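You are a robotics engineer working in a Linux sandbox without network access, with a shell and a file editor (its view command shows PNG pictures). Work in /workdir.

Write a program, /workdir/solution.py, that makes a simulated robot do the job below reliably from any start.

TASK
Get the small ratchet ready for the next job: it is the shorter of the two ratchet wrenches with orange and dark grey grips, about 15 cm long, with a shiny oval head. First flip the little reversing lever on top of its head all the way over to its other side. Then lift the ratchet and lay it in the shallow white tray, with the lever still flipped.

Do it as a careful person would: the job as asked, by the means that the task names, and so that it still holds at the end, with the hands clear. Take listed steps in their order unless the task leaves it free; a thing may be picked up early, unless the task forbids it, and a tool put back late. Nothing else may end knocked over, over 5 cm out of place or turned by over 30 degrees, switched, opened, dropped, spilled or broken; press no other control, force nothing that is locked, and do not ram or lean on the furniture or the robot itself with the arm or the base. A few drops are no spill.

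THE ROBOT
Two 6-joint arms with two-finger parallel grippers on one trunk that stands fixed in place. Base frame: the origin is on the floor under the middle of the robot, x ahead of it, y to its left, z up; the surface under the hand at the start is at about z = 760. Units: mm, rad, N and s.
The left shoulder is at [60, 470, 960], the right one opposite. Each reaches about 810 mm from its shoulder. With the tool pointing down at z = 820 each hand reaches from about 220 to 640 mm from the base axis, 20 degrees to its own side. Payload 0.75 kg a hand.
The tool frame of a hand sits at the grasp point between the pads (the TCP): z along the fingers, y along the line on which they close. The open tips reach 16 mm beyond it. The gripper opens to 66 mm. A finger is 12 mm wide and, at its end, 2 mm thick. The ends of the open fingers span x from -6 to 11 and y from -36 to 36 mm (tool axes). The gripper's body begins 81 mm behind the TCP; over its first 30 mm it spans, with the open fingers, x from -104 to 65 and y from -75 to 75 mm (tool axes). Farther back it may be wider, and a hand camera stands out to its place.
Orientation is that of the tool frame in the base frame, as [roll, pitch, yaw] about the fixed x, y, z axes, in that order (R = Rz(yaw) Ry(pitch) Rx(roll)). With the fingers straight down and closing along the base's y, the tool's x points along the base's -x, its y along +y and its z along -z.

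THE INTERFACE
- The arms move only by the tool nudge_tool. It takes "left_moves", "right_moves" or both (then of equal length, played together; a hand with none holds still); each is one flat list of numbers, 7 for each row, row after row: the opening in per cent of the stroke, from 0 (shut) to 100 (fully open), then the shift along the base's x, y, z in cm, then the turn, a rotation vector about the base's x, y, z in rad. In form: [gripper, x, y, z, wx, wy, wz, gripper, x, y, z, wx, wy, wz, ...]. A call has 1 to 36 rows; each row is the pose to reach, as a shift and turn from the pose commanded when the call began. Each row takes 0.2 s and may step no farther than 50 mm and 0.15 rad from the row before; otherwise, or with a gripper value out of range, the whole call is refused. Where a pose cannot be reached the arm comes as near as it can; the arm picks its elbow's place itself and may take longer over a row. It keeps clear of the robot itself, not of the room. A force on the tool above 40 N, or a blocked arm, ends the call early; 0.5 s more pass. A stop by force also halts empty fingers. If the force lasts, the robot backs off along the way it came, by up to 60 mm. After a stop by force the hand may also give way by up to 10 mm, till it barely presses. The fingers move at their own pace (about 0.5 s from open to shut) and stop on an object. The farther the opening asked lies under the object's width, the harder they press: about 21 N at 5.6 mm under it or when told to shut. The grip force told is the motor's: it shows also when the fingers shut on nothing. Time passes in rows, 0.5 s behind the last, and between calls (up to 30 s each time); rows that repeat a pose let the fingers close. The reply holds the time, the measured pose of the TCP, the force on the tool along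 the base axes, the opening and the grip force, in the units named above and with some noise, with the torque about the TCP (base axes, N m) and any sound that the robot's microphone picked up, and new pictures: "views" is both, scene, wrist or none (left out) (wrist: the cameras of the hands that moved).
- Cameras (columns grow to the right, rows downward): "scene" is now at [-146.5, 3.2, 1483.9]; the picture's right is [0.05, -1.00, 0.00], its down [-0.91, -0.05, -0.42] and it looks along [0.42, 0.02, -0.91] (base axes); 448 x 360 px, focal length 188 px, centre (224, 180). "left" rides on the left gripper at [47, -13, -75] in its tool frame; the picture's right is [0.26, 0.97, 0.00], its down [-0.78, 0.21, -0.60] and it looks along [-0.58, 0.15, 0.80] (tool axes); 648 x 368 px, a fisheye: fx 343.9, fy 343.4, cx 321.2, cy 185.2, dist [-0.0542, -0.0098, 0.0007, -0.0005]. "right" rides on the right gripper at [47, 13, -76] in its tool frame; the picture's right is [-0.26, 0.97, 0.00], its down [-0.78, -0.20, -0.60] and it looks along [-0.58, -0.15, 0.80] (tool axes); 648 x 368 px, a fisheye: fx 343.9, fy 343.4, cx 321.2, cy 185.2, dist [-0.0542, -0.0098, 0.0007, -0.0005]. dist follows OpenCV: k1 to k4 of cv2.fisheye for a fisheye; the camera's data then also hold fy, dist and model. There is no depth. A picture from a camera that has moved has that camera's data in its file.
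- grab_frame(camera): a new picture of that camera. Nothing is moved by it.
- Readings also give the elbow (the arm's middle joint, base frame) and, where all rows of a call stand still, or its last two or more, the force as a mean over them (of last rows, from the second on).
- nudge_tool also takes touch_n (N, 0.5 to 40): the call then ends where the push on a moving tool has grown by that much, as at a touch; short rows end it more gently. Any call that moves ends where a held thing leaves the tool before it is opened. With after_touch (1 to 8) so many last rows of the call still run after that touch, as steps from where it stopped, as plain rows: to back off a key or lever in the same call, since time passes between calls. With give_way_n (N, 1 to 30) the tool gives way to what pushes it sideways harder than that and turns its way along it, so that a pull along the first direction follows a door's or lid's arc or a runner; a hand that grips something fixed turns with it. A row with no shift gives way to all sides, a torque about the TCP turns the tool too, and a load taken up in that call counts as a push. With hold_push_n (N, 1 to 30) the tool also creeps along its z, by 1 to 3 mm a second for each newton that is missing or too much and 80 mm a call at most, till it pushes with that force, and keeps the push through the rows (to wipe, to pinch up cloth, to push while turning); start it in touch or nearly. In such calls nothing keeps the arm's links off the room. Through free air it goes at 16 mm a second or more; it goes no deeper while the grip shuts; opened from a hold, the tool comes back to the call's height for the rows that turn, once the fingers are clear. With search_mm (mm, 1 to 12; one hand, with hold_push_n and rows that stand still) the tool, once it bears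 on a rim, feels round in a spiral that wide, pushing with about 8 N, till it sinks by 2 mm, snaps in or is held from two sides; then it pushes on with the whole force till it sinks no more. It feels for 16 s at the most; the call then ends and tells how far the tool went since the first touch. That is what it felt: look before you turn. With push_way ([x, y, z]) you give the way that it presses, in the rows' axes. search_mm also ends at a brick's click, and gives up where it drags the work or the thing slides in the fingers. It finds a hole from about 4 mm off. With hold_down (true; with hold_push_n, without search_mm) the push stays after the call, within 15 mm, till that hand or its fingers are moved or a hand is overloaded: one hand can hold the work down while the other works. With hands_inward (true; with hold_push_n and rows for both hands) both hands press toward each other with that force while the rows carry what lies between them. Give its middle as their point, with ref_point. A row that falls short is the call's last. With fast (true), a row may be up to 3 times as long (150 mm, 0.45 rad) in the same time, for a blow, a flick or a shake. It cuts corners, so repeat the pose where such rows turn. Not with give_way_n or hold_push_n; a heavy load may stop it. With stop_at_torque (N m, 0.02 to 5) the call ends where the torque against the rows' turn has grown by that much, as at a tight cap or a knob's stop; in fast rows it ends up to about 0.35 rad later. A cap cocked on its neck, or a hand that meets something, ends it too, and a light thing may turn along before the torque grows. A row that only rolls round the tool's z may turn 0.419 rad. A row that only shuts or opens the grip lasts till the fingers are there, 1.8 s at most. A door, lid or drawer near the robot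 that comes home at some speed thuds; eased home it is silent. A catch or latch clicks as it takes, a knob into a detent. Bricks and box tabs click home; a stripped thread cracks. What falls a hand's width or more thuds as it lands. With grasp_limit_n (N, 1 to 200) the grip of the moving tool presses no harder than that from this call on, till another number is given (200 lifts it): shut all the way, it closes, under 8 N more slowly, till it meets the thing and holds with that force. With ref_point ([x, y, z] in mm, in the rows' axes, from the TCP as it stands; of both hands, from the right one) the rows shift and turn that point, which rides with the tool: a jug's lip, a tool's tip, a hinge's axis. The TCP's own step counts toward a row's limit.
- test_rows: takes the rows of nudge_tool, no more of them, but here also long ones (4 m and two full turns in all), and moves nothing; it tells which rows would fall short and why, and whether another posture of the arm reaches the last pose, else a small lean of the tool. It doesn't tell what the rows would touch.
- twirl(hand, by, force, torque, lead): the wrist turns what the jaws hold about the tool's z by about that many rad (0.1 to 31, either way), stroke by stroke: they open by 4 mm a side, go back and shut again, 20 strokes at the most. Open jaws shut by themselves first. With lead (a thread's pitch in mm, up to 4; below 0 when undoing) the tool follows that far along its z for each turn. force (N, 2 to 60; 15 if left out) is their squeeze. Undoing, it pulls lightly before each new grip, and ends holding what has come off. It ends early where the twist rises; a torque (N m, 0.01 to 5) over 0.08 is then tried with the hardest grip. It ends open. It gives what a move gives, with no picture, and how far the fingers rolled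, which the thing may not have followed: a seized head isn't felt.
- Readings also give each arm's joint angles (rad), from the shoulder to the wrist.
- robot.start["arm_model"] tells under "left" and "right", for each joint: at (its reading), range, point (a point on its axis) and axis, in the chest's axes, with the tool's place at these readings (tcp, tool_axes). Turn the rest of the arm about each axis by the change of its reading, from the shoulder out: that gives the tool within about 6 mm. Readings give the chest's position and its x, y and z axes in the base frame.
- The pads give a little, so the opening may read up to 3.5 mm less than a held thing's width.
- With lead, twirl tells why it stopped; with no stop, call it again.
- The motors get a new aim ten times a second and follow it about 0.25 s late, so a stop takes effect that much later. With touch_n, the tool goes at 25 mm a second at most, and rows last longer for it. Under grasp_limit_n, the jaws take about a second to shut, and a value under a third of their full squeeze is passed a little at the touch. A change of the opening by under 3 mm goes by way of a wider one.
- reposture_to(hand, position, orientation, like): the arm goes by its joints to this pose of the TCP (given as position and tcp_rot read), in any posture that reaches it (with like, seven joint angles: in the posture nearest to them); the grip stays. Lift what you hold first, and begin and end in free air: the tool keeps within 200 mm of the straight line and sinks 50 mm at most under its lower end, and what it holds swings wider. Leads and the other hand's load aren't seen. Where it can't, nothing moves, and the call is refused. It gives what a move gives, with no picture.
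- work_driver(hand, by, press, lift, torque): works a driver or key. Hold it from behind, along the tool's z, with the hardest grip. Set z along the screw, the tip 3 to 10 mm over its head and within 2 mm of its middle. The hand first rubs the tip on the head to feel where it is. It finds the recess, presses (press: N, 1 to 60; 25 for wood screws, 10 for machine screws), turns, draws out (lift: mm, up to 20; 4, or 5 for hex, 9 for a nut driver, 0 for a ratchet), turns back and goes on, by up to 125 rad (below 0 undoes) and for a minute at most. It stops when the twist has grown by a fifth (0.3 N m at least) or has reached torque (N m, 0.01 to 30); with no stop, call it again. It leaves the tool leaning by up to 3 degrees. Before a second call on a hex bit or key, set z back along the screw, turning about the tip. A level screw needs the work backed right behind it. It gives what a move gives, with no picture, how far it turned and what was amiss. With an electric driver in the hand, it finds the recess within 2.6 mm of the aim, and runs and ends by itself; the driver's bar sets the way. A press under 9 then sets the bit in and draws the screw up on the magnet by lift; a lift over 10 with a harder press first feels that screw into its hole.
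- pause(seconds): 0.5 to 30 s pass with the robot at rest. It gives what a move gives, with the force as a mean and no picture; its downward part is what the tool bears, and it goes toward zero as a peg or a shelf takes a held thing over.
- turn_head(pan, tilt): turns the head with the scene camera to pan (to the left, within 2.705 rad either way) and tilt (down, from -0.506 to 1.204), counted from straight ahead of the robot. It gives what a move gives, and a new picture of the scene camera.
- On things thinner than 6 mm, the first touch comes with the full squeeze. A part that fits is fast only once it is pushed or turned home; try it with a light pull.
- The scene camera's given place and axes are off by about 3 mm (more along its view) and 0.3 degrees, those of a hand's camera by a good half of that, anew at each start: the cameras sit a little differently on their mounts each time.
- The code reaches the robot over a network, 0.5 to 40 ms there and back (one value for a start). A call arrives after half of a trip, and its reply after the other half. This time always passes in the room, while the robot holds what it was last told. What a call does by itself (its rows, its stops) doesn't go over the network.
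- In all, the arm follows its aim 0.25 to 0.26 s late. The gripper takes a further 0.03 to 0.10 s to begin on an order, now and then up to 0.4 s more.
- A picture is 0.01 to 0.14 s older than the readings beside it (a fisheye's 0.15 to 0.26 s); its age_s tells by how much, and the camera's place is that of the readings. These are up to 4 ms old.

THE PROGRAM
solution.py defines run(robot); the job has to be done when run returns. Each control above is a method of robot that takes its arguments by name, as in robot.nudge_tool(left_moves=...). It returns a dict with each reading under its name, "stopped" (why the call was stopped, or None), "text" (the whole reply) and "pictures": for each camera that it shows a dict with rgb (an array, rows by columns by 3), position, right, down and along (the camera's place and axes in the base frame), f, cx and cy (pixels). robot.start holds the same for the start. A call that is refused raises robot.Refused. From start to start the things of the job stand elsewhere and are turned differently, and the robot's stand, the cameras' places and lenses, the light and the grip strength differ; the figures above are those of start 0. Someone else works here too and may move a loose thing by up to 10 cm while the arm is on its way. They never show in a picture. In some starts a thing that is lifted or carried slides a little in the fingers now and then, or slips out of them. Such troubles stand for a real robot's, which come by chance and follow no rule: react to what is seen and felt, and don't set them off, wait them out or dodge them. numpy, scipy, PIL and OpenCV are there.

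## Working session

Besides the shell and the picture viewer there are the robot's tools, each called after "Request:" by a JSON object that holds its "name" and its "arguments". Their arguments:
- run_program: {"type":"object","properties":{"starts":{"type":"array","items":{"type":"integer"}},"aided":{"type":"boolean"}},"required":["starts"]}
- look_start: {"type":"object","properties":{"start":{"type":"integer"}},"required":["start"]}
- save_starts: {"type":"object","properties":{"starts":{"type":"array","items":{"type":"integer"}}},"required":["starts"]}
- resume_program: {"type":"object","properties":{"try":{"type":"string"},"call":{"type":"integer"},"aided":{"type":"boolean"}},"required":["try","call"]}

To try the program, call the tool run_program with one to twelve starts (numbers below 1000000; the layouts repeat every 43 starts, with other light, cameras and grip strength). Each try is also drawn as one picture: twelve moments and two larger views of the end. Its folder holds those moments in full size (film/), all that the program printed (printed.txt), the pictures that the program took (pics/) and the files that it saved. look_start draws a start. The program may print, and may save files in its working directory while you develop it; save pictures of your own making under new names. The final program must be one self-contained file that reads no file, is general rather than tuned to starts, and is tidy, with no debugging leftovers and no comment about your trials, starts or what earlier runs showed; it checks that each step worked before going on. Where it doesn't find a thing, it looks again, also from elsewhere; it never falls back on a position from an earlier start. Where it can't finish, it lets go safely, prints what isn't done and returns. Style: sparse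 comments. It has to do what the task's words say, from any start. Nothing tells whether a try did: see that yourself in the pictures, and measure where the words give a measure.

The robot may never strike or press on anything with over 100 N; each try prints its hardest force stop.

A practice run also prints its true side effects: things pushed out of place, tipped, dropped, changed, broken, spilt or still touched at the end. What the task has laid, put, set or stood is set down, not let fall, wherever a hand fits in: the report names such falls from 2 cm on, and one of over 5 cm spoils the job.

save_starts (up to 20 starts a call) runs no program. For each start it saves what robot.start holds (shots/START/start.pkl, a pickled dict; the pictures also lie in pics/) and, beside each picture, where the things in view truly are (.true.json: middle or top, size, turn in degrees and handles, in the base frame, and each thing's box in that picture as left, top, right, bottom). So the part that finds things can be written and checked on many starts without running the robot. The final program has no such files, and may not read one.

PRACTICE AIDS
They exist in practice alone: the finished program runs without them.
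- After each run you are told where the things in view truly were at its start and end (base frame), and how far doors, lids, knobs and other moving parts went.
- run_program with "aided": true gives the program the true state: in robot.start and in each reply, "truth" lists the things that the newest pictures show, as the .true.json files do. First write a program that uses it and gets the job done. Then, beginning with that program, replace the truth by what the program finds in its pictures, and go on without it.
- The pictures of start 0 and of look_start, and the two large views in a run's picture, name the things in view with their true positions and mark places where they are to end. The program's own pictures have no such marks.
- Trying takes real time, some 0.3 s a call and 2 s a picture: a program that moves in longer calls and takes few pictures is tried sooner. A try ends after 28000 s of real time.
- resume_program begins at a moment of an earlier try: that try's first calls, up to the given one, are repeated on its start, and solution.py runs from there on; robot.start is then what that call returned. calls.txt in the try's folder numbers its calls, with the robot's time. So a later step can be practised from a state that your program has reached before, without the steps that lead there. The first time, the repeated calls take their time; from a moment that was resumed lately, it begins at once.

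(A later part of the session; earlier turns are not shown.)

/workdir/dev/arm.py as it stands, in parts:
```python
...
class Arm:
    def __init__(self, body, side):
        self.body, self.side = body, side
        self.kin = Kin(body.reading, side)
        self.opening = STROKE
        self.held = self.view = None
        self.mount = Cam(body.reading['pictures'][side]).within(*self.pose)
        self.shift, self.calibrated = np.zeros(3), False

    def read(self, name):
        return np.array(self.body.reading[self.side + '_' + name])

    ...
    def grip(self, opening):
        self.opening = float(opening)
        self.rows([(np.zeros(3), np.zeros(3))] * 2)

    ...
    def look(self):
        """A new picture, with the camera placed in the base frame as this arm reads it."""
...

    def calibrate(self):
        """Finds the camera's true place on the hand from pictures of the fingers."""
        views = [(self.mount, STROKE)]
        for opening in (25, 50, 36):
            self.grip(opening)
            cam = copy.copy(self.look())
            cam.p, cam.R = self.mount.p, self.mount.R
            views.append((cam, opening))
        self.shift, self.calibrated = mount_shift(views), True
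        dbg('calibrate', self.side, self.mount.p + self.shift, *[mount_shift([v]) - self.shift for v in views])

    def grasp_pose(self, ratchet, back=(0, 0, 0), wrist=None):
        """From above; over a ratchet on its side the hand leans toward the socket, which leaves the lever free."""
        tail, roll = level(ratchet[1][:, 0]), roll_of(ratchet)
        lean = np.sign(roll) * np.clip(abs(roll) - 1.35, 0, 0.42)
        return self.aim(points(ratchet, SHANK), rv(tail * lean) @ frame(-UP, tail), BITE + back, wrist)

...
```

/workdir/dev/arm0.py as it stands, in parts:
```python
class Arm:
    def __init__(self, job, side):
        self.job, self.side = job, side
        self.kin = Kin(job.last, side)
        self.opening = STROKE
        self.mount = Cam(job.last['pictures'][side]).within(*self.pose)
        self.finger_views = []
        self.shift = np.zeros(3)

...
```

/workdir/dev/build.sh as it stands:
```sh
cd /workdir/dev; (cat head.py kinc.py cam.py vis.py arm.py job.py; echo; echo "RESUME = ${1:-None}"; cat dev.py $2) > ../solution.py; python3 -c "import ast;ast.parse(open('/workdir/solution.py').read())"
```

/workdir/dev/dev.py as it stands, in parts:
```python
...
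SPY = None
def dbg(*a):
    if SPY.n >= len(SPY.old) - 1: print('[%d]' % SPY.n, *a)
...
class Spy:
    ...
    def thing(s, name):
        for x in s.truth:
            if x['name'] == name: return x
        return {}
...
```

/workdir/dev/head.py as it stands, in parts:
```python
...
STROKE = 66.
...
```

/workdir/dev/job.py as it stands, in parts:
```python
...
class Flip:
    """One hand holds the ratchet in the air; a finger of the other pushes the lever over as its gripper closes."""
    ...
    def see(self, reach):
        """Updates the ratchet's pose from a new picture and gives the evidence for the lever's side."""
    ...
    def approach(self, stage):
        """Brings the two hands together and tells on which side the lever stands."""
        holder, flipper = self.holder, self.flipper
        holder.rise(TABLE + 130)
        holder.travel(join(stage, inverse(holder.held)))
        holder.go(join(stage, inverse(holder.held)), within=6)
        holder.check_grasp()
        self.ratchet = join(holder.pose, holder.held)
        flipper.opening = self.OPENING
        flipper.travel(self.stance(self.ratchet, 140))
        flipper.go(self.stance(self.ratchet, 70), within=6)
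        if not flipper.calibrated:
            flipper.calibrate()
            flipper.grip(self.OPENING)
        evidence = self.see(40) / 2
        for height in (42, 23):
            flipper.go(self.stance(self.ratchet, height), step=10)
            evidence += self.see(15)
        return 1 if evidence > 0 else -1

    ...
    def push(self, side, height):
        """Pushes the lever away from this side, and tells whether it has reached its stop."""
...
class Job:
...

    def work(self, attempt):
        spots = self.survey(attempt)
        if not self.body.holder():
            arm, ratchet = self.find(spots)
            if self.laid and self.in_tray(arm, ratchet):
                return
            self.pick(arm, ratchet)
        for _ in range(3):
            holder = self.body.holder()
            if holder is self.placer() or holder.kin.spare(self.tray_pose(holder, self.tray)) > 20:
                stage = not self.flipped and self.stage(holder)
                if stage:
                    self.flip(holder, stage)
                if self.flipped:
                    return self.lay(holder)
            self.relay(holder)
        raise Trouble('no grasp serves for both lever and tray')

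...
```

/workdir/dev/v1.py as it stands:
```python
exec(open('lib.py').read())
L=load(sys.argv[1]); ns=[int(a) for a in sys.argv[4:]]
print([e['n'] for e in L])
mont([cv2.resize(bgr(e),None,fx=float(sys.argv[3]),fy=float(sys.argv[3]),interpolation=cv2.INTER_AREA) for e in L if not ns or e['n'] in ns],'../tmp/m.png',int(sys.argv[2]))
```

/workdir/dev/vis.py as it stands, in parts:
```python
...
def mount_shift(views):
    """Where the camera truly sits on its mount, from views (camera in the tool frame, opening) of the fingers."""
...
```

View /workdir/tmp/m.png

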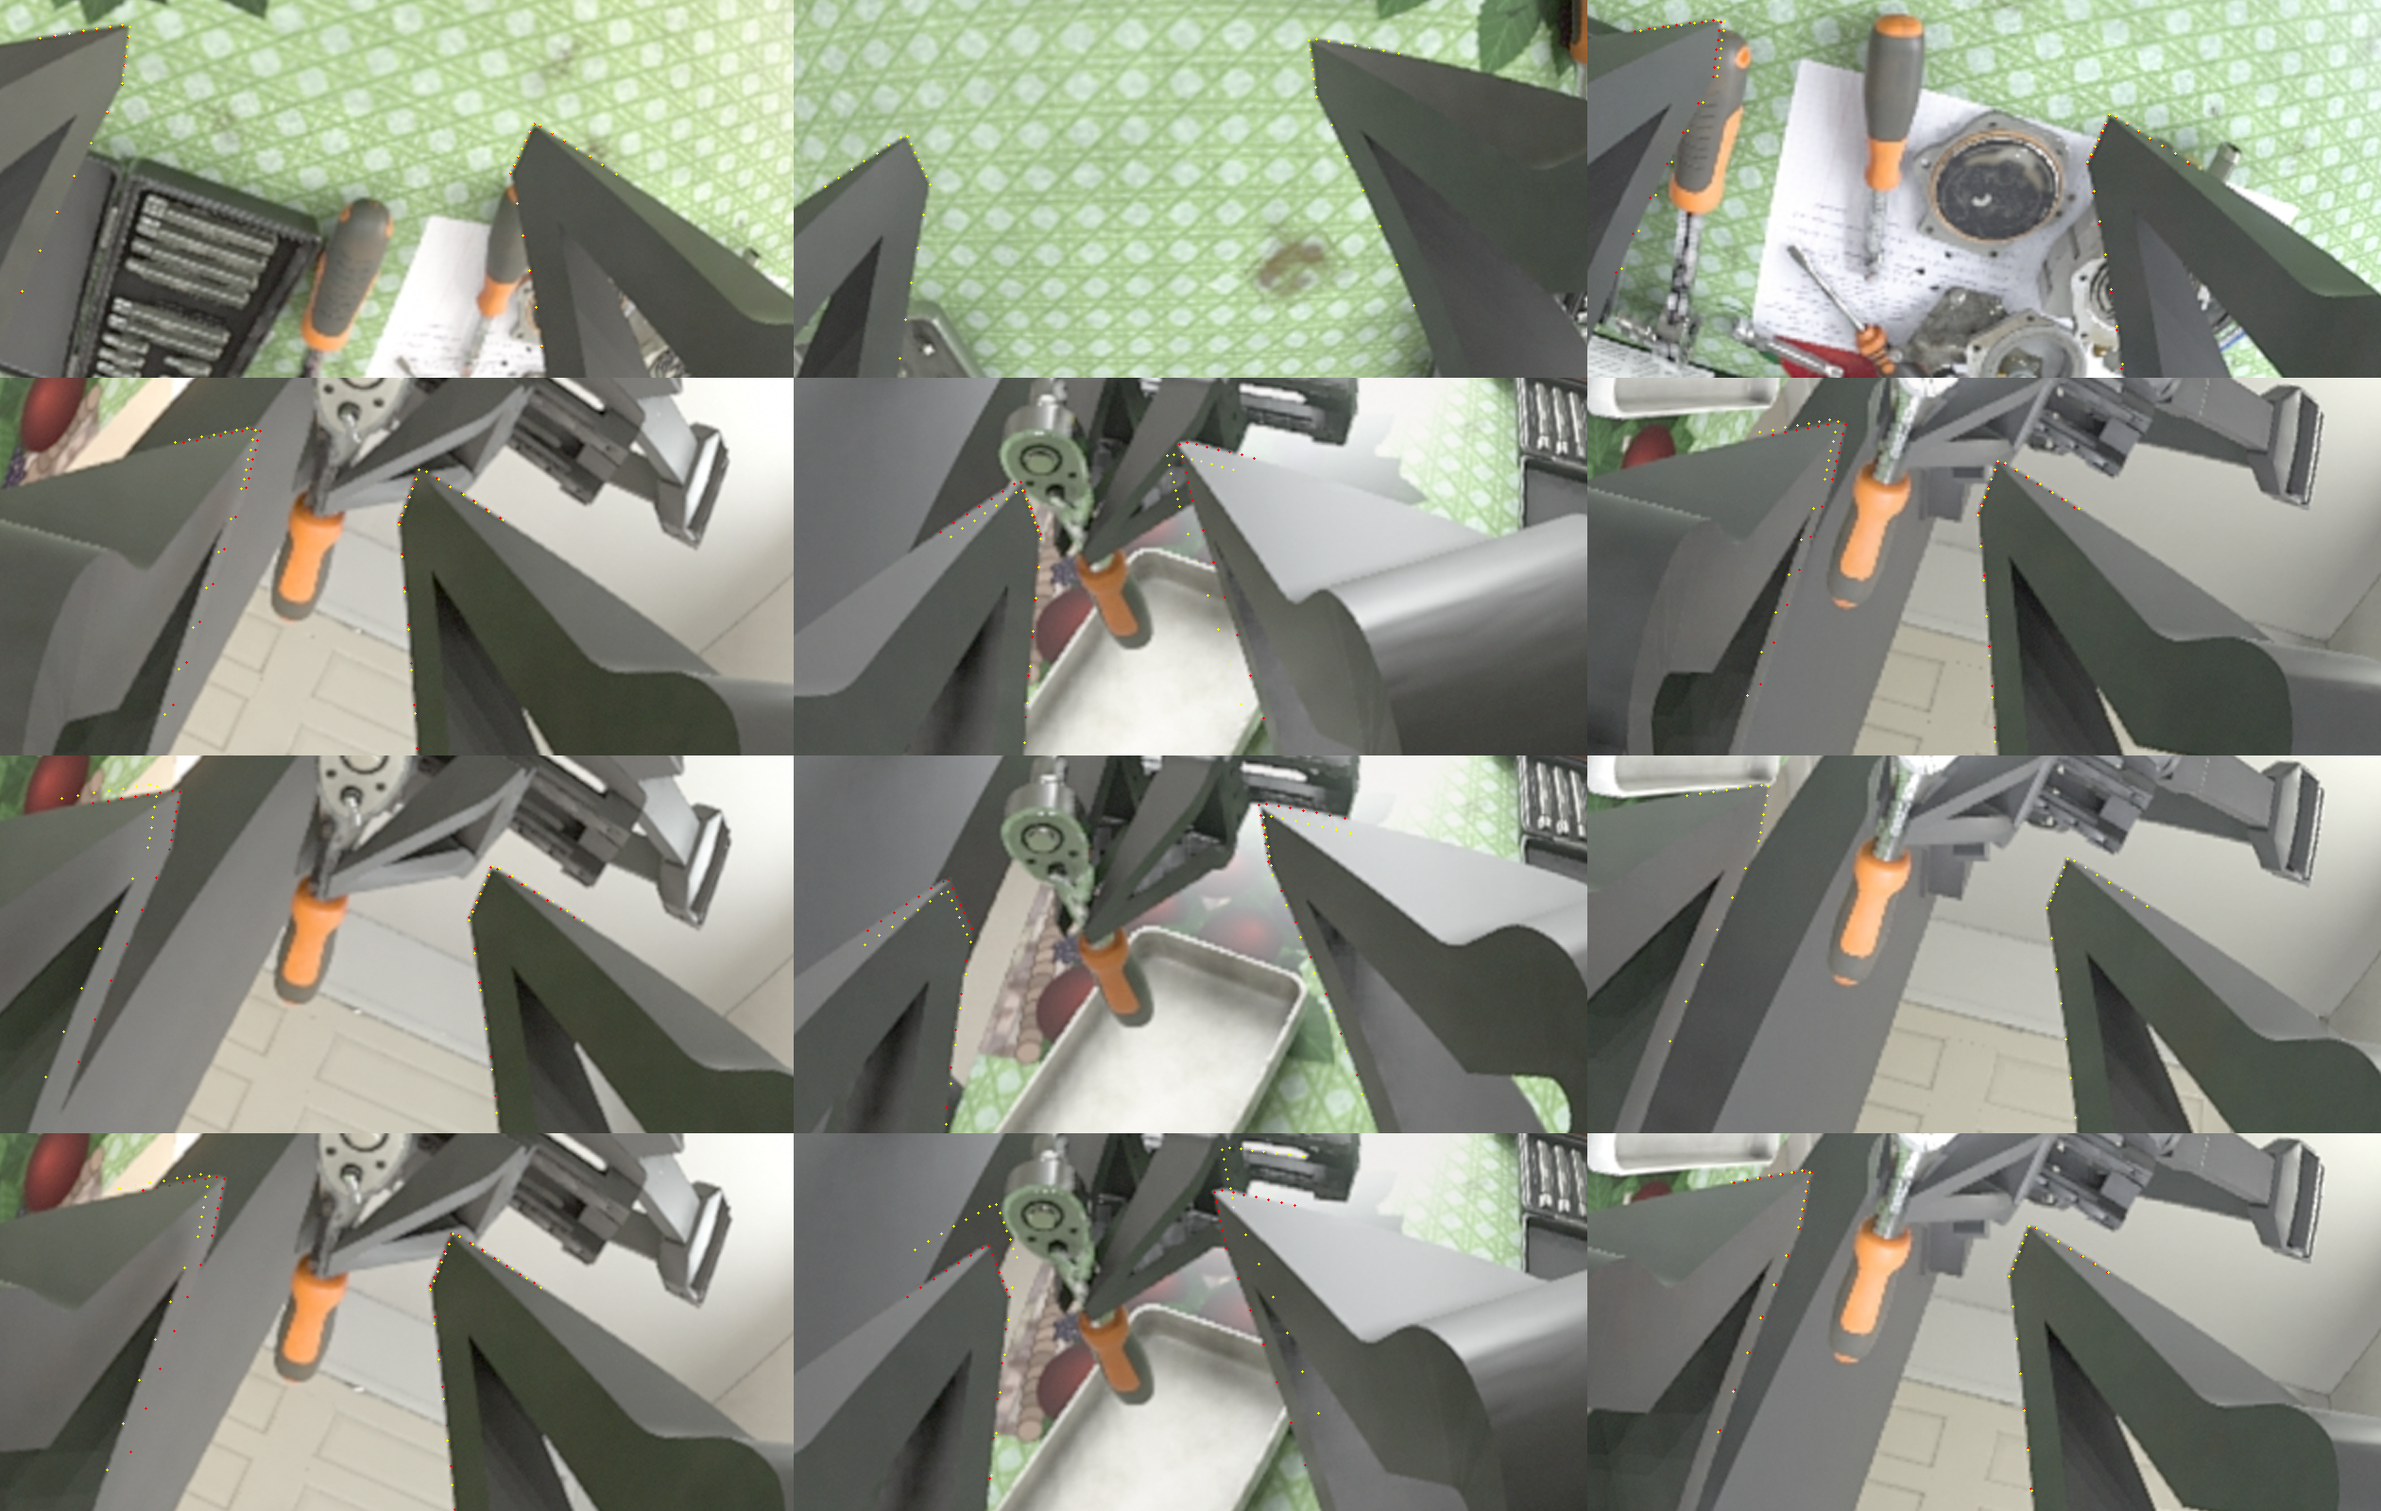

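```bash
cd /workdir/dev
python3 - <<'E'
s=open('arm.py').read()
old=s[s.index('    def calibrate'):s.index('    def grasp_pose')]
new='''    def calibrate(self):
        """Finds the camera's true place on the hand from pictures of the fingers against the table."""
        views = [(self.mount, STROKE)]
        for opening in (30, 50):
            self.grip(opening)
            cam = copy.copy(self.look())
            cam.p, cam.R = self.mount.p, self.mount.R
            views.append((cam, opening))
        self.shift = mount_shift(views)
        dbg('calibrate', self.side, self.shift @ self.mount.R, *[(mount_shift([v]) - self.shift) @ self.mount.R for v in views])

'''
s=s.replace(old,new).replace("self.shift, self.calibrated = np.zeros(3), False","self.shift = np.zeros(3)")
open('arm.py','w').write(s)
s=open('job.py').read()
s=s.replace("""        if not flipper.calibrated:
            flipper.calibrate()
            flipper.grip(self.OPENING)
        evidence = self.see(40) / 2
""","""        evidence = self.see(60) / 2
""")
s=s.replace("""    def work(self, attempt):
        spots""","""    def work(self, attempt):
        for arm in self.body.arms:
            if not arm.shift.any() and not arm.held:
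                arm.calibrate()
        spots""")
open('job.py','w').write(s)
E
cat > x2.py <<'E'

def finish(self, side):
    for h in (-0.3, -1.0, -1.7, -2.4, -3.1, 0.4):
        dbg('=== height', h, 'side', side)
        self.push(side, h)
        now = SPY.thing('small ratchet reverse lever').get('now')
        side = 1 if now > 0 else -1
    raise Exception('end')
Flip.finish = finish
E
sh build.sh None x2.py
```

```text
(no output)
```

Request:
{"name": "run_program", "arguments": {"starts": [12,35], "aided": true}}

```text
start 12: the program ran to its end; ended at 147 s after 158 calls; force stops 0; side effects: small ratchet is still touched; picture: runs/020_start12/film.png
truly, at the start (base frame, mm): small ratchet middle [346.0, 12.0, 771.0], turned -91.0 degrees; spares tray top [337.0, -182.0, 763.0], turned 39.0 degrees; star bit socket middle [358.0, 71.0, 791.0], turned -91.0 degrees; small ratchet drive middle [352.0, 71.0, 779.0], turned to 0.0 degrees (shut 0.0, open 360.0); spares tray middle [337.0, -182.0, 771.0], turned 39.0 degrees; long spline bit middle [568.0, 78.0, 774.0], turned -102.0 degrees; bit case catch middle [606.0, -105.0, 785.0], turned to -0.0 degrees (shut 0.0, open 25.0); long spline bit middle [583.0, 75.0, 774.0], turned -102.0 degrees; spinner handle middle [585.0, 256.0, 772.0], turned 100.0 degrees; long hex bit middle [598.0, 73.0, 774.0], turned -102.0 degrees; long hex bit middle [614.0, 69.0, 774.0], turned -102.0 degrees; bit case lid middle [632.0, -48.0, 772.0], turned to 180.0 degrees (shut 0.0, open 180.0); big ratchet middle [663.0, 156.0, 778.0], turned 177.0 degrees; long star bit middle [651.0, 61.0, 774.0], turned -102.0 degrees; bit case middle [657.0, 66.0, 770.0], turned -102.0 degrees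; worn sealing ring middle [592.0, 322.0, 769.0], turned -90.0 degrees
truly, at the end (base frame, mm): small ratchet reverse lever middle [359.0, 5.0, 888.0], turned to 25.0 degrees (shut -25.0, open 25.0); small ratchet middle [317.0, -7.0, 893.0], turned -176.0 degrees; spares tray top [337.0, -182.0, 763.0], turned 39.0 degrees; small ratchet release button middle [375.0, 5.0, 888.0], slid to -0.0 (shut 0.0, open 3.0); small ratchet drive middle [377.0, -12.0, 891.0], turned to -0.0 degrees (shut 0.0, open 360.0); star bit socket middle [378.0, -25.0, 893.0], turned -176.0 degrees; spares tray middle [337.0, -182.0, 771.0], turned 39.0 degrees; long spline bit middle [568.0, 78.0, 774.0], turned -102.0 degrees; long spline bit middle [583.0, 75.0, 774.0], turned -102.0 degrees; long hex bit middle [598.0, 73.0, 774.0], turned -102.0 degrees; long hex bit middle [614.0, 69.0, 774.0], turned -102.0 degrees; spinner handle middle [585.0, 256.0, 772.0], turned 100.0 degrees; bit case lid middle [632.0, -48.0, 772.0], turned to 180.0 degrees (shut 0.0, open 180.0); long star bit middle [651.0, 61.0, 774.0], turned -102.0 degrees; bit case middle [657.0, 66.0, 770.0], turned -102.0 degrees; long star bit middle [668.0, 58.0, 774.0], turned -102.0 degrees
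truly, parts that move: small ratchet drive turns from 0 (shut) to 360 (open) degrees: 0 at the start, 0 to 0 on the way, -0 at the end; bit case catch turns from 0 (shut) to 25 (open) degrees: -0 at the start, -0 to -0 on the way, -0 at the end; bit case lid turns from 0 (shut) to 180 (open) degrees: 180 at the start, 180 to 180 on the way, 180 at the end; test pump slides from 0 (shut) to 55 (open) mm: -0 at the start, -0 to -0 on the way, -0 at the end; small ratchet reverse lever turns from -25 (shut) to 25 (open) degrees: -25 at the start, -25 to 25 on the way, 25 at the end; small ratchet release button slides from 0 (shut) to 3 (open) mm: -0 at the start, -0 to -0 on the way, -0 at the end
 -10.9  -1.4] tilt [17.1 -1. ] w 10.0 lever -25.0 at [380.3  13.1 898.6]
[119] plate 0.97 side -0.95 corner [ -4.8 -25.9  22.6] tilt [18.4 -1.5] w 36.2 lever -25.0 at [381.9  12.9 899.1]
[119] pushed True out -0.8 over -1.6 evidence 0.95
[119] === height -3.1 side -1
[122] plate 0.96 side -1.71 corner [  6.2 -17.2  13.6] tilt [18.5 -0.8] w 36.2 lever -25.0 at [381.3  12.7 897.7]
[127] plate 0.95 side -2.15 corner [ 5.4 -9.4  5.4] tilt [16.7  2. ] w 36.2 lever -25.0 at [380.9  13.  897.8]
[132] plate 0.94 side -1.91 corner [ 4.8 -9.8 -3.8] tilt [15.   1.4] w 36.2 lever -25.0 at [380.1  12.9 897.2]
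[136] plate 0.91 side -2.40 corner [12.1 -0.6 -1.8] tilt [16.5  4.3] w 5.3 lever -22.0 at [384.1  10.6 891.4]
[139] plate 0.96 side -2.25 corner [-5.3 -8.4 22. ] tilt [18.6  1.8] w 36.0 lever -25.0 at [383.1  11.9 892.4]
[139] pushed False out 0.9 over -1.9 evidence -2.25
[139] === height 0.4 side -1
[142] plate 0.96 side -2.23 corner [  3.  -11.7  11.3] tilt [18.3 -0.2] w 36.0 lever -25.0 at [382.   12.3 892.4]
[147] plate 0.95 side -1.56 corner [  3.8 -10.5   5.2] tilt [17.3 -0.7] w 36.0 lever -25.0 at [380.9  12.4 892.5]
[152] plate 0.94 side -2.01 corner [  4.8 -10.   -0.5] tilt [16.6 -1. ] w 36.0 lever -25.0 at [380.4  12.8 892.7]
[153]    > heard: click
[155] plate 0.93 side 1.38 corner [ 6.5  0.2 -0.2] tilt [17.5  0.9] w 9.4 lever 25.0 at [381.1  12.1 890.2]
[158] plate 0.97 side 1.87 corner [ -3.3 -12.   20.3] tilt [19.2  1.6] w 35.6 lever 25.0 at [382.5  12.2 891.1]
[158] pushed True out 0.0 over -0.3 evidence 1.87
Traceback (most recent call last):
  File "solution.py", line 1177, in run
    try: real_run(SPY)
         ~~~~~~~~^^^^^
  File "solution.py", line 1121, in run
    Job(robot).do()
    ~~~~~~~~~~~~~^^
  File "solution.py", line 1110, in do
    done = any(self.attempt(self.withdraw) and self.attempt(self.work, n) for n in range(9))
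  File "solution.py", line 1110, in <genexpr>
    done = any(self.attempt(self.withdraw) and self.attempt(self.work, n) for n in range(9))
                                               ~~~~~~~~~~~~^^^^^^^^^^^^^^
  File "solution.py", line 1103, in attempt
    step(*arguments)
    ~~~~^^^^^^^^^^^^
  File "solution.py", line 1095, in work
    self.flip(holder, stage)
    ~~~~~~~~~^^^^^^^^^^^^^^^
  File "solution.py", line 1037, in flip
    flip.finish(self.first_side)
    ~~~~~~~~~~~^^^^^^^^^^^^^^^^^
  File "solution.py", line 1190, in finish
    raise Exception('end')
Exception: end

end t 146.7 calls 158 pictures 44

start 35: the program ran to its end; ended at 360 s after 322 calls; force stops 0; side effects: small ratchet is still touched; picture: runs/020_start35/film.png
truly, at the start (base frame, mm): small ratchet middle [333.0, 104.0, 771.0], turned 170.0 degrees; spares tray top [355.0, -21.0, 763.0], turned 10.0 degrees; spares tray middle [355.0, -21.0, 771.0], turned 10.0 degrees; star bit socket middle [389.0, 83.0, 791.0], turned 170.0 degrees; spinner handle middle [585.0, 306.0, 772.0], turned 100.0 degrees; small ratchet drive middle [390.0, 90.0, 779.0], turned to 0.0 degrees (shut 0.0, open 360.0); long spline bit middle [568.0, 129.0, 774.0], turned -102.0 degrees; worn sealing ring middle [592.0, 372.0, 769.0], turned -90.0 degrees; long spline bit middle [583.0, 125.0, 774.0], turned -102.0 degrees; reducer cover middle [596.0, 371.0, 766.0], turned -90.0 degrees; long hex bit middle [598.0, 123.0, 774.0], turned -102.0 degrees; big ratchet middle [663.0, 206.0, 778.0], turned 177.0 degrees; long hex bit middle [614.0, 119.0, 774.0], turned -102.0 degrees; bit case catch middle [606.0, -55.0, 785.0], turned to -0.0 degrees (shut 0.0, open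 25.0); small socket middle [667.0, 319.0, 766.0], turned 100.0 degrees; reducer body middle [597.0, 462.0, 783.0], turned -90.0 degrees
truly, at the end (base frame, mm): small ratchet reverse lever middle [314.0, -17.0, 915.0], turned to 8.6 degrees (shut -25.0, open 25.0); small ratchet middle [347.0, 0.0, 892.0], turned 13.0 degrees; spares tray top [355.0, -21.0, 763.0], turned 10.0 degrees; small ratchet release button middle [300.0, -19.0, 923.0], slid to -0.0 (shut 0.0, open 3.0); small ratchet drive middle [294.0, -4.0, 919.0], turned to 0.0 degrees (shut 0.0, open 360.0); star bit socket middle [290.0, 9.0, 917.0], turned 13.0 degrees; spares tray middle [355.0, -21.0, 771.0], turned 10.0 degrees; bit case catch middle [606.0, -55.0, 785.0], turned to -0.0 degrees (shut 0.0, open 25.0); bit case lid middle [632.0, 2.0, 772.0], turned to 180.0 degrees (shut 0.0, open 180.0); bit case middle [656.0, 116.0, 770.0], turned -102.0 degrees; spinner handle middle [585.0, 306.0, 772.0], turned 100.0 degrees; big ratchet middle [663.0, 206.0, 778.0], turned 177.0 degrees; loose bolt middle [531.0, -412.0, 768.0], turned -21.0 degrees; loose bolt middle [586.0, -388.0, 768.0], turned -86.0 degrees
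truly, parts that move: small ratchet drive turns from 0 (shut) to 360 (open) degrees: 0 at the start, 0 to 0 on the way, 0 at the end; bit case catch turns from 0 (shut) to 25 (open) degrees: -0 at the start, -0 to -0 on the way, -0 at the end; bit case lid turns from 0 (shut) to 180 (open) degrees: 180 at the start, 180 to 180 on the way, 180 at the end; small ratchet reverse lever turns from -25 (shut) to 25 (open) degrees: -25 at the start, -25 to 25 on the way, 8.6 at the end; small ratchet release button slides from 0 (shut) to 3 (open) mm: -0 at the start, -0 to -0 on the way, -0 at the end
late 0.90 side -0.32 corner [  4.8 -12.6  17.5] tilt [18.6  0.8] w 35.7 lever -12.5 at [314.3  -9.6 925.6]
[283] pushed False out 1.3 over -0.3 evidence 0.32
[283] === height -3.1 side -1
[286] plate 0.92 side -0.70 corner [  2.4 -15.2  14.4] tilt [18.7 -0.5] w 35.7 lever -12.6 at [314.5  -9.5 925.6]
[291] plate 0.93 side -0.75 corner [  5.8 -10.    6.5] tilt [21.2 -0. ] w 35.7 lever -12.6 at [314.4  -9.1 925.5]
[296] plate 0.91 side -1.40 corner [  4.5 -10.1  -3.7] tilt [22.5 -1.6] w 35.8 lever -12.7 at [314.8  -8.7 926. ]
[298]    STOP stopped in row 2 (right hand): the held thing left the tool; the commanded pose is now the measured one
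[300] plate 0.89 side 0.66 corner [10.3 -2.1 -0.8] tilt [24.4  0.9] w 4.4 lever -2.7 at [310.3 -11.9 922.3]
[303] plate 0.91 side -0.07 corner [ 1.4 -6.3 20.7] tilt [19.   2.3] w 36.1 lever -2.7 at [310.2 -12.2 921.6]
[303] pushed False out 2.4 over -1.0 evidence -0.07
[303] === height 0.4 side -1
[306] plate 0.91 side -0.11 corner [ 5.1 -9.9 13.3] tilt [18.6  0. ] w 36.1 lever -2.7 at [310.2 -11.6 921.1]
[311] plate 0.89 side -0.50 corner [ 6.2 -8.6  6.4] tilt [19.6  0.4] w 36.1 lever -2.7 at [309.8 -11.7 921.1]
[315] plate 0.92 side 0.02 corner [ 5.7 -9.8  0.4] tilt [20.3 -0.1] w 36.1 lever -2.7 at [310.  -11.7 921.3]
[319] plate 0.88 side 1.60 corner [ 6.5 -0.1 -1.2] tilt [21.6  3.5] w 5.6 lever 8.6 at [307.  -15.  916.6]
[322] plate 0.91 side 1.07 corner [ 0.9 -1.3 18.4] tilt [19.8  4.1] w 35.6 lever 8.6 at [306.5 -15.7 916.1]
[322] pushed False out 0.7 over -1.2 evidence 1.07
Traceback (most recent call last):
  File "solution.py", line 1177, in run
    try: real_run(SPY)
         ~~~~~~~~^^^^^
  File "solution.py", line 1121, in run
    Job(robot).do()
    ~~~~~~~~~~~~~^^
  File "solution.py", line 1110, in do
    done = any(self.attempt(self.withdraw) and self.attempt(self.work, n) for n in range(9))
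  File "solution.py", line 1110, in <genexpr>
    done = any(self.attempt(self.withdraw) and self.attempt(self.work, n) for n in range(9))
                                               ~~~~~~~~~~~~^^^^^^^^^^^^^^
  File "solution.py", line 1103, in attempt
    step(*arguments)
    ~~~~^^^^^^^^^^^^
  File "solution.py", line 1095, in work
    self.flip(holder, stage)
    ~~~~~~~~~^^^^^^^^^^^^^^^
  File "solution.py", line 1037, in flip
    flip.finish(self.first_side)
    ~~~~~~~~~~~^^^^^^^^^^^^^^^^^
  File "solution.py", line 1190, in finish
    raise Exception('end')
Exception: end

end t 360.0 calls 322 pictures 85
```

```bash
cd /workdir; grep -E "calibrate|held|touch|===|pushed|Trouble|STOP|width" runs/020_start12/printed.txt | cut -c1-170; echo; grep -v "spot" runs/020_start35/printed.txt | sed 's/tilt.*w /w /; s/plate//; s/corner//' | cut -c1-150 | head -130
```

```text
[6] calibrate left [ 2.2  1.5 -0.2] [0. 0. 0.] [-0.1  0.4 -1.1] [0. 0. 0.]
[10] calibrate right [ 1.6  2.5 -4.3] [0. 0. 0.] [-0.5 -0.9  3.6] [-0.   0.1 -0.2]
[21] touch True left 2.5 [ 9.5 17.1  2.9]
[22] width 10.9
[25] held 0.95 right shank in tool [ 3.2 -0.3  7.4] X [57.3  0.2  0.1] roll -35 at [348.9  20.9 831. ] true [347.0, 14.0, 831.0] lever None
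[30] held 0.92 right shank in tool [ 3.4 -0.6  9. ] X [57.3  0.4 -2. ] roll -111 at [339.8   0.2 909.7] true [317.0, 1.0, 904.0] lever None
[40] === height -0.3 side -1
[59] pushed False out 0.5 over 4.9 evidence 0.89
[59] === height -1.0 side 1
[78] pushed True out -0.4 over -0.5 evidence 1.52
[78] === height -1.7 side -1
[95] pushed True out 0.3 over -2.0 evidence 1.26
[95] === height -2.4 side 1
[119] pushed True out -0.8 over -1.6 evidence 0.95
[119] === height -3.1 side -1
[139] pushed False out 0.9 over -1.9 evidence -2.25
[139] === height 0.4 side -1
[158] pushed True out 0.0 over -0.3 evidence 1.87

[6] calibrate left [-0.  -0.4 -1.5] [0. 0. 0.] [ 0.1 -0.1  0.4] [0. 0. 0.]
[10] calibrate right [ 1.2  0.5 -4.9] [ 0.  -0.1  0.2] [-0.1 -0.1  0.4] [0. 0. 0.]
[11] tray match 1.76
[11] survey [353.3 -14.8 782. ] 211.0 [309.6 109.7 777. ] [518.6 300.7 777. ] [588.1 310.6 777. ] [645.7 213.2 777. ] [736.5 343.  777. ] [265.7 115.3
[15] mid left shank in tool [ 2.5  6.5 86.5] X [-57.1  -4.8  -1.3] roll 6 at [276.9 111.6 754.1] true [333.0, 104.0, 771.0] lever None
[18] mid left shank in tool [ 4.3 -5.8 49.3] X [-57.2   2.9   0.8] roll -24 at [341.7  98.8 768.7] true [333.0, 104.0, 771.0] lever None
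[21] mid left shank in tool [-1.7 -6.1 69.3] X [-57.2  -1.8  -3.3] roll 6 at [277.9 110.6 753.4] true [333.0, 104.0, 771.0] lever None
[24] mid left shank in tool [ 4.3 -2.  60.3] X [-57.2   1.5   1.9] roll -24 at [342.2  98.1 769.7] true [333.0, 104.0, 771.0] lever None
[27] near 0.94 left shank in tool [ 16.  -12.1  33.7] X [-47.7  31.7  -0.1] roll -25 at [342.3  99.1 769.7] true [333.0, 104.0, 771.0] lever None
[30] touch True left 2.8 [-0.3 -1.8  0.5]
[30] miss [-2.7  0.4  0. ]
[31] width 9.6
[34] held 0.00 left shank in tool [-1.1  0.   8.1] X [-55.9   4.5 -11.9] roll -22 at [343.7  99.2 826.9] true [338.0, 108.0, 830.0] lever None
[34] held 0.00 left shank in tool [-1.1  0.   8.1] X [-49.9   4.5 -27.9] roll -24 at [343.7  99.2 826.9] true [338.0, 108.0, 830.0] lever None
[34] held 0.00 left shank in tool [-1.1 -0.   8.1] X [-56.9   4.5   5.1] roll -21 at [343.7  99.2 826.9] true [338.0, 108.0, 830.0] lever None
[34] held 0.00 left shank in tool [-1.1 -0.   8.1] X [-39.4   4.5 -41.4] roll -26 at [343.7  99.2 826.9] true [338.0, 108.0, 830.0] lever None
[34] held 0.00 left shank in tool [-1.1  0.   8.1] X [-52.8   4.5  21.7] roll -19 at [343.7  99.2 826.9] true [338.0, 108.0, 830.0] lever None
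[34] stage ease 0.66
[39] held 0.00 left shank in tool [-1.1  0.   8.1] X [-55.9   4.5 -11.9] roll -102 at [340.6   0.1 909.4] true [346.0, 2.0, 912.0] lever None
[39] held 0.00 left shank in tool [-1.1  0.   8.1] X [-49.9   4.5 -27.9] roll -104 at [340.6   0.1 909.4] true [346.0, 2.0, 912.0] lever None
[39] held 0.00 left shank in tool [-1.1  0.   8.1] X [-56.9   4.5   5.1] roll -101 at [340.6   0.1 909.4] true [346.0, 2.0, 912.0] lever None
[39] held 0.00 left shank in tool [-1.1  0.   8.1] X [-39.4   4.5 -41.4] roll -106 at [340.6   0.1 909.4] true [346.0, 2.0, 912.0] lever None
[39] held 0.00 left shank in tool [-1.1  0.   8.1] X [-52.8   4.5  21.7] roll -101 at [340.6   0.1 909.4] true [346.0, 2.0, 912.0] lever None
[42]  0.94 side -0.91  [-24.    6.7  86.7] w 35.9 lever -25.0 at [292.9 -10.7 914.7]
[45]  0.96 side -0.25  [-25.2 -11.9  45.7] w 35.9 lever -25.0 at [293.5  -7.9 917.3]
[48]  0.97 side -1.19  [ -5.8 -18.3  24.1] w 35.9 lever -25.0 at [294.5  -6.3 917. ]
[48] === height -0.3 side -1
[50]  0.95 side -0.34  [ 4.9 -8.6 13.2] w 35.9 lever -25.0 at [294.3  -6.4 916.9]
[55]  0.96 side -0.64  [ 4.3 -9.   5.7] w 35.9 lever -25.0 at [294.4  -6.1 918.1]
[58]  0.92 side -0.70  [ 5.5 -9.   0.1] w 35.9 lever -25.0 at [294.2  -5.6 919. ]
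[59]    > heard: click
[61]  0.87 side 0.80  [ 6.7  0.3 -0.3] w 11.1 lever 25.0 at [293.5  -6.9 918.2]
[64]  0.95 side -1.35  [-5.6 -1.3 14.7] w 35.9 lever 25.0 at [293.1  -7.9 917.9]
[64] pushed True out -0.1 over -0.3 evidence -1.35
[64] === height -1.0 side 1
[67]  0.96 side 0.53  [  4.5 -25.5  12.7] w 35.9 lever 25.0 at [294.6  -7.4 919.5]
[71]  0.97 side 1.30  [  6.3 -25.7   5.6] w 35.9 lever 25.0 at [294.1  -7.4 919.6]
[76]  0.87 side 1.18  [  6.3 -25.   -2.8] w 35.9 lever 25.0 at [293.8  -7.1 921. ]
[77]    > heard: click
[79]  0.92 side -1.25  [ 7.1 -7.4 -0.1] w 7.6 lever -25.0 at [293.4  -5.5 923.8]
[82]  0.97 side -0.77  [ -6.3 -27.2  19.4] w 35.5 lever -25.0 at [293.3  -6.7 923.5]
[82] pushed True out 0.2 over -0.2 evidence 0.77
[82] === height -1.7 side -1
[85]  0.97 side -0.97  [  7.5 -10.6  14. ] w 35.5 lever -25.0 at [294.   -6.6 923. ]
[90]  0.96 side -0.52  [ 4.7 -9.3  5.6] w 35.5 lever -25.0 at [293.7  -6.5 923.9]
[95]  0.91 side -1.08  [ 5.5 -7.5 -0.5] w 35.5 lever -25.0 at [293.6  -5.9 924.5]
[96]    > right hand out of reach, approached as far as the arm can: row 2 (row 2: joint 4 at its end (1 is at the shoulder); short by 3.0 mm and 0.03
[97]    > right hand out of reach, approached as far as the arm can: row 1 (row 1: joint 4 at its end (1 is at the shoulder); short by 4.0 mm and 0.01
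[98]    > right hand out of reach, approached as far as the arm can: row 1 (row 1: joint 4 at its end (1 is at the shoulder); short by 3.0 mm and 0.01
[100]  0.92 side -0.82  [ 6.7 -7.6 -0.4] w 35.5 lever -25.0 at [293.8  -5.5 924.9]
[101]    > right hand out of reach, approached as far as the arm can: row 1 (row 1: joint 4 at its end (1 is at the shoulder); short by 4.0 mm and 0.0
[103]    > right hand out of reach, approached as far as the arm can: row 1 (row 1: joint 4 at its end (1 is at the shoulder); short by 5.0 mm and 0.0
[105]  0.92 side -0.27  [  6.9 -10.6  -0.8] w 35.5 lever -25.0 at [293.6  -5.7 925.4]
[107]  0.91 side -0.33  [ 5.6 -9.8 -1.5] w 35.5 lever -25.0 at [293.8  -5.6 925.3]
[108]    > heard: click
[110]  0.90 side 1.18  [ 6.7  0.3 -0.8] w 9.8 lever 25.0 at [292.7  -6.6 923.6]
[113]  0.95 side -0.53  [-5.7 -1.6 12.7] w 35.8 lever 25.0 at [292.1  -7.3 923.9]
[113] pushed True out -0.3 over -0.8 evidence -0.53
[113] === height -2.4 side 1
[116]  0.98 side 0.21  [  3.6 -26.2  13.8] w 35.8 lever 25.0 at [293.8  -6.8 924.4]
[121]  0.95 side 1.01  [  6.2 -24.8   5.3] w 35.8 lever 25.0 at [294.   -6.3 925. ]
[122]    > right hand out of reach, approached as far as the arm can: row 5 (row 5: joint 4 at its end (1 is at the shoulder); short by 6.0 mm and 0.0
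[123]    > right hand out of reach, approached as far as the arm can: row 1 (row 1: joint 4 at its end (1 is at the shoulder); short by 3.0 mm and 0.0
[124]    > right hand out of reach, approached as far as the arm can: row 1 (row 1: joint 4 at its end (1 is at the shoulder); short by 4.0 mm and 0.0
[125]    > right hand out of reach, approached as far as the arm can: row 1 (row 1: joint 4 at its end (1 is at the shoulder); short by 3.0 mm and 0.0
[126]  0.90 side 0.36  [ -6.  -12.5  -0. ] w 35.8 lever 25.0 at [293.4  -6.3 925.6]
[127]    > right hand out of reach, approached as far as the arm can: row 1 (row 1: joint 4 at its end (1 is at the shoulder); short by 3.0 mm and 0.0
[128]    > right hand out of reach, approached as far as the arm can: row 2 (row 2: joint 4 at its end (1 is at the shoulder); short by 6.0 mm and 0.0
[129]    > right hand out of reach, approached as far as the arm can: row 1 (row 1: joint 4 at its end (1 is at the shoulder); short by 4.0 mm and 0.0
[130]    > right hand out of reach, approached as far as the arm can: row 1 (row 1: joint 4 at its end (1 is at the shoulder); short by 3.0 mm and 0.0
[131]  0.89 side 0.58  [-4.8 -3.1  4. ] w 35.8 lever 25.0 at [293.5  -6.5 925.2]
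[132]    > right hand out of reach, approached as far as the arm can: row 2 (row 2: joint 4 at its end (1 is at the shoulder); short by 6.0 mm and 0.0
[133]    > right hand out of reach, approached as far as the arm can: row 2 (row 2: joint 4 at its end (1 is at the shoulder); short by 6.0 mm and 0.0
[134]    > right hand out of reach, approached as far as the arm can: row 2 (row 2: joint 4 at its end (1 is at the shoulder); short by 6.0 mm and 0.0
[135]    > right hand out of reach, approached as far as the arm can: row 4 (row 4: joint 4 at its end (1 is at the shoulder); short by 7.0 mm and 0.0
[136]  0.89 side 0.16  [-16.8  20.6   9.1] w 35.8 lever 25.0 at [292.3  -5.9 925.7]
[137]    > right hand out of reach, approached as far as the arm can: row 3 (row 3: the arm can't take that pose from this posture; short by 5.0 mm an
solution.py:479: RuntimeWarning: invalid value encountered in scalar divide
  return np.log(energy[1] / energy[0])
[141]  0.26 side nan  [ 20.  127.7 137.2] w 35.8 lever None at [273.4  28.1 916.1]
Trouble: the lever is not in sight
[145]    > right hand out of reach, approached as far as the arm can: row 5 (row 5: joint 6 at its end (1 is at the shoulder); short by 5.0 mm and 0.0
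[147] tray match 1.76
[147] survey [351.2 -14.6 782. ] 208.0 [514.7 300.7 777. ] [643.2 213.1 777. ] [733.6 346.7 777. ] [516.7 300.8 777. ] [586.9 311.7 777. ] [641.9 214.
[147] stage ease 0.66
[150] held 0.00 left shank in tool [-1.1  0.   8.1] X [-55.9   4.5 -11.9] roll -103 at [338.1   1.9 905.5] true [344.0, 4.0, 903.0] lever None
[150] held 0.00 left shank in tool [-1.1  0.   8.1] X [-49.9   4.5 -27.9] roll -100 at [338.1   1.9 905.5] true [344.0, 4.0, 903.0] lever None
[150] held 0.00 left shank in tool [-1.1  0.   8.1] X [-56.9   4.5   5.1] roll -106 at [338.1   1.9 905.5] true [344.0, 4.0, 903.0] lever None
[150] held 0.00 left shank in tool [-1.1  0.   8.1] X [-39.4   4.5 -41.4] roll -98 at [338.1   1.9 905.5] true [344.0, 4.0, 903.0] lever None
[150] held 0.00 left shank in tool [-1.1  0.   8.1] X [-52.8   4.5  21.7] roll -111 at [338.1   1.9 905.5] true [344.0, 4.0, 903.0] lever None
[152]    > right hand out of reach, approached as far as the arm can: row 9 (row 9: joint 4 at its end (1 is at the shoulder); short by 5.0 mm and 0.1
[153]    > right hand out of reach, approached as far as the arm can: row 1 (row 1: joint 4 at its end (1 is at the shoulder); short by 7.0 mm and 0.0
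[154]    > right hand out of reach, approached as far as the arm can: row 1 (row 1: joint 4 at its end (1 is at the shoulder); short by 6.0 mm and 0.0
[155]  0.28 side -0.52  [-98.  -69.6 165.3] w 35.8 lever 25.0 at [364.  -10.9 861.1]
Trouble: the lever is not in sight
[156]    > right hand out of reach, approached as far as the arm can: row 4 (row 4: the arm can't take that pose from this posture; short by 7.0 mm an
[157]    > right hand out of reach, approached as far as the arm can: row 1 (row 1: the arm can't take that pose from this posture; short by 5.0 mm an
[159] tray match 1.77
[159] survey [355.3 -15.8 782. ] 214.0 [519.  298.5 777. ] [593.8 309.9 777. ] [648.2 211.2 777. ] [735.1 340.1 777. ] [521.9 299.5 777. ] [591.5 310.
[159] relay cost 66 room 32
[162] touch True left 4.5 [ 1.4 -3.3 -3.9]
[162] down left shank in tool [-1.1  0.   8.1] X [-55.9   4.5 -11.9] roll -22 at [309.7  86.  775.5] true [421.0, 337.0, 893.0] lever 25.0
[168]    > right hand out of reach, approached as far as the arm can: row 1 (row 1: the arm can't take that pose from this posture; short by 10.0 mm a
Trouble: the ratchet is not where it was put
[172] tray match 1.76
[172] survey [353.1 -14.7 782. ] 211.0 [332.9  98.2 777. ] [517.6 298.4 777. ] [585.6 311.9 777. ] [645.5 213.7 777. ] [735.4 343.4 777. ] [337.6  98.
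[176] mid left shank in tool [-52.2  -7.5  68.3] X [57.3 -0.7  2. ] roll -100 at [310.1  97.1 778.1] true [321.0, 98.0, 771.0] lever 24.8
[179] near 0.85 left shank in tool [-22.4  -2.2  36.1] X [57.2 -1.9  3.3] roll -101 at [308.8  99.  775.5] true [321.0, 98.0, 771.0] lever 24.8
[182] touch True left 3.0 [-2.3  2.2 -0.3]
[182] miss [-2.1 -2.5 -1.1]
[184] touch True left 0.6 [ 0.2 -1.9 -1.3]
[185] width 10.8
[188] held 0.94 left shank in tool [-2.7  0.   6.4] X [57.3 -0.2  1.9] roll -96 at [308.8  94.1 829. ] true [321.0, 93.0, 825.0] lever 24.9
[188] stage ease 0.57
[192] held 0.92 left shank in tool [-0.6  0.2 10.8] X [57.3 -0.1 -2.1] roll -107 at [340.3  -3.1 907.9] true [350.0, 1.0, 899.0] lever 24.9
[196]  0.90 side 0.60  [-49.9 -19.6  67.9] w 35.7 lever 24.9 at [309.  -17.6 923. ]
[199]  0.91 side 0.03  [-27.6 -21.4  41.9] w 35.7 lever 24.9 at [309.4 -16.3 922.7]
[202]  0.90 side 2.22  [ -6.3 -17.9  22.6] w 35.7 lever 25.0 at [310.  -15.4 922. ]
[202] === height -0.3 side -1
[204]  0.91 side 0.97  [ 4.3 -9.7 13.5] w 35.7 lever 25.0 at [310.3 -14.8 921.4]
[209]  0.89 side 0.36  [ 5.7 -8.8  5. ] w 35.7 lever 25.0 at [310.3 -15.  921.7]
[214]  0.89 side 0.36  [ 4.8 -9.8 -1.2] w 35.7 lever 25.0 at [310.4 -14.9 921.7]
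[218]  0.89 side 0.57  [  5.3 -10.3  -0.6] w 35.7 lever 25.0 at [310.7 -14.9 921.5]
[222]  0.84 side 1.79  [6.6 0.7 0.2] w 4.9 lever 25.0 at [310.  -16.1 918.9]
[225]  0.90 side 1.40  [ 0.6 -1.2 18.7] w 36.0 lever 25.0 at [309.1 -17.1 918.2]
[225] pushed False out -0.3 over 0.1 evidence 1.40
[225] === height -1.0 side 1
[228]  0.91 side 1.16  [  3.4 -25.   13. ] w 36.0 lever 25.0 at [309.9 -16.8 918.3]
[233]  0.93 side 0.35  [  4.  -26.4   6.1] w 36.0 lever 25.0 at [310.3 -16.9 918.4]
[238]  0.91 side 1.14  [  4.5 -25.6  -1.4] w 36.0 lever 25.0 at [310.4 -16.3 918.2]
```

```bash
cd /workdir; sed -n '/^\[33\]/,/^\[59\] ===/p' runs/020_start12/printed.txt | cut -c1-170; grep -E "^\[(13|15|18|21|24|169|174|176)\]" runs/020_start35/printed.txt | cut -c1-150; cd dev; python3 v1.py 020_start35 3 1 13 15 18 21 27 169
```

```text
[13]   spot [306.2  96.8 777. ] overlap 0.89 height 0 pitch -0.07
[13]   spot [306.2  96.8 777. ] overlap 0.90 height 1 pitch -0.10
[15]   spot [305.3 101.6 777. ] overlap 0.75 height -16 pitch 0.03
[15]   spot [305.3 101.6 777. ] overlap 0.68 height -11 pitch -0.07
[15] mid left shank in tool [ 2.5  6.5 86.5] X [-57.1  -4.8  -1.3] roll 6 at [276.9 111.6 754.1] true [333.0, 104.0, 771.0] lever None
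[18]   spot [309.4 103.4 777. ] overlap 0.92 height -2 pitch 0.01
[18]   spot [309.4 103.4 777. ] overlap 0.91 height 3 pitch -0.09
[18] mid left shank in tool [ 4.3 -5.8 49.3] X [-57.2   2.9   0.8] roll -24 at [341.7  98.8 768.7] true [333.0, 104.0, 771.0] lever None
[21]   spot [305.2 102.5 777. ] overlap 0.80 height -17 pitch 0.02
[21]   spot [305.2 102.5 777. ] overlap 0.66 height -10 pitch -0.04
[21] mid left shank in tool [-1.7 -6.1 69.3] X [-57.2  -1.8  -3.3] roll 6 at [277.9 110.6 753.4] true [333.0, 104.0, 771.0] lever None
[24]   spot [309.3 102.8 777. ] overlap 0.91 height -1 pitch 0.01
[24]   spot [309.3 102.8 777. ] overlap 0.91 height 2 pitch -0.04
[24] mid left shank in tool [ 4.3 -2.  60.3] X [-57.2   1.5   1.9] roll -24 at [342.2  98.1 769.7] true [333.0, 104.0, 771.0] lever None
[174]   spot [332.   91.4 777. ] overlap 0.78 height 7 pitch -0.10
[174]   spot [332.   91.4 777. ] overlap 0.42 height -0 pitch -0.16
[176]   spot [339.5  96.  777. ] overlap 0.78 height 5 pitch -0.07
[176]   spot [339.5  96.  777. ] overlap 0.41 height -3 pitch -0.06
[176] mid left shank in tool [-52.2  -7.5  68.3] X [57.3 -0.7  2. ] roll -100 at [310.1  97.1 778.1] true [321.0, 98.0, 771.0] lever 24.8
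[4, 6, 8, 10, 11, 13, 15, 18, 21, 24, 27, 34, 39, 42, 45, 48, 50, 55, 58, 61, 64, 67, 71, 76, 79, 82, 85, 90, 95, 100, 105, 107, 110, 113, 116, 121, 126, 131, 136, 141, 147, 150, 155, 159, 169, 172, 174, 176, 179, 188, 192, 196, 199, 202, 204, 209, 214, 218, 222, 225, 228, 233, 238, 242, 245, 248, 253, 256, 260, 263, 266, 271, 276, 280, 283, 286, 291, 296, 300, 303, 306, 311, 315, 319, 322]
```

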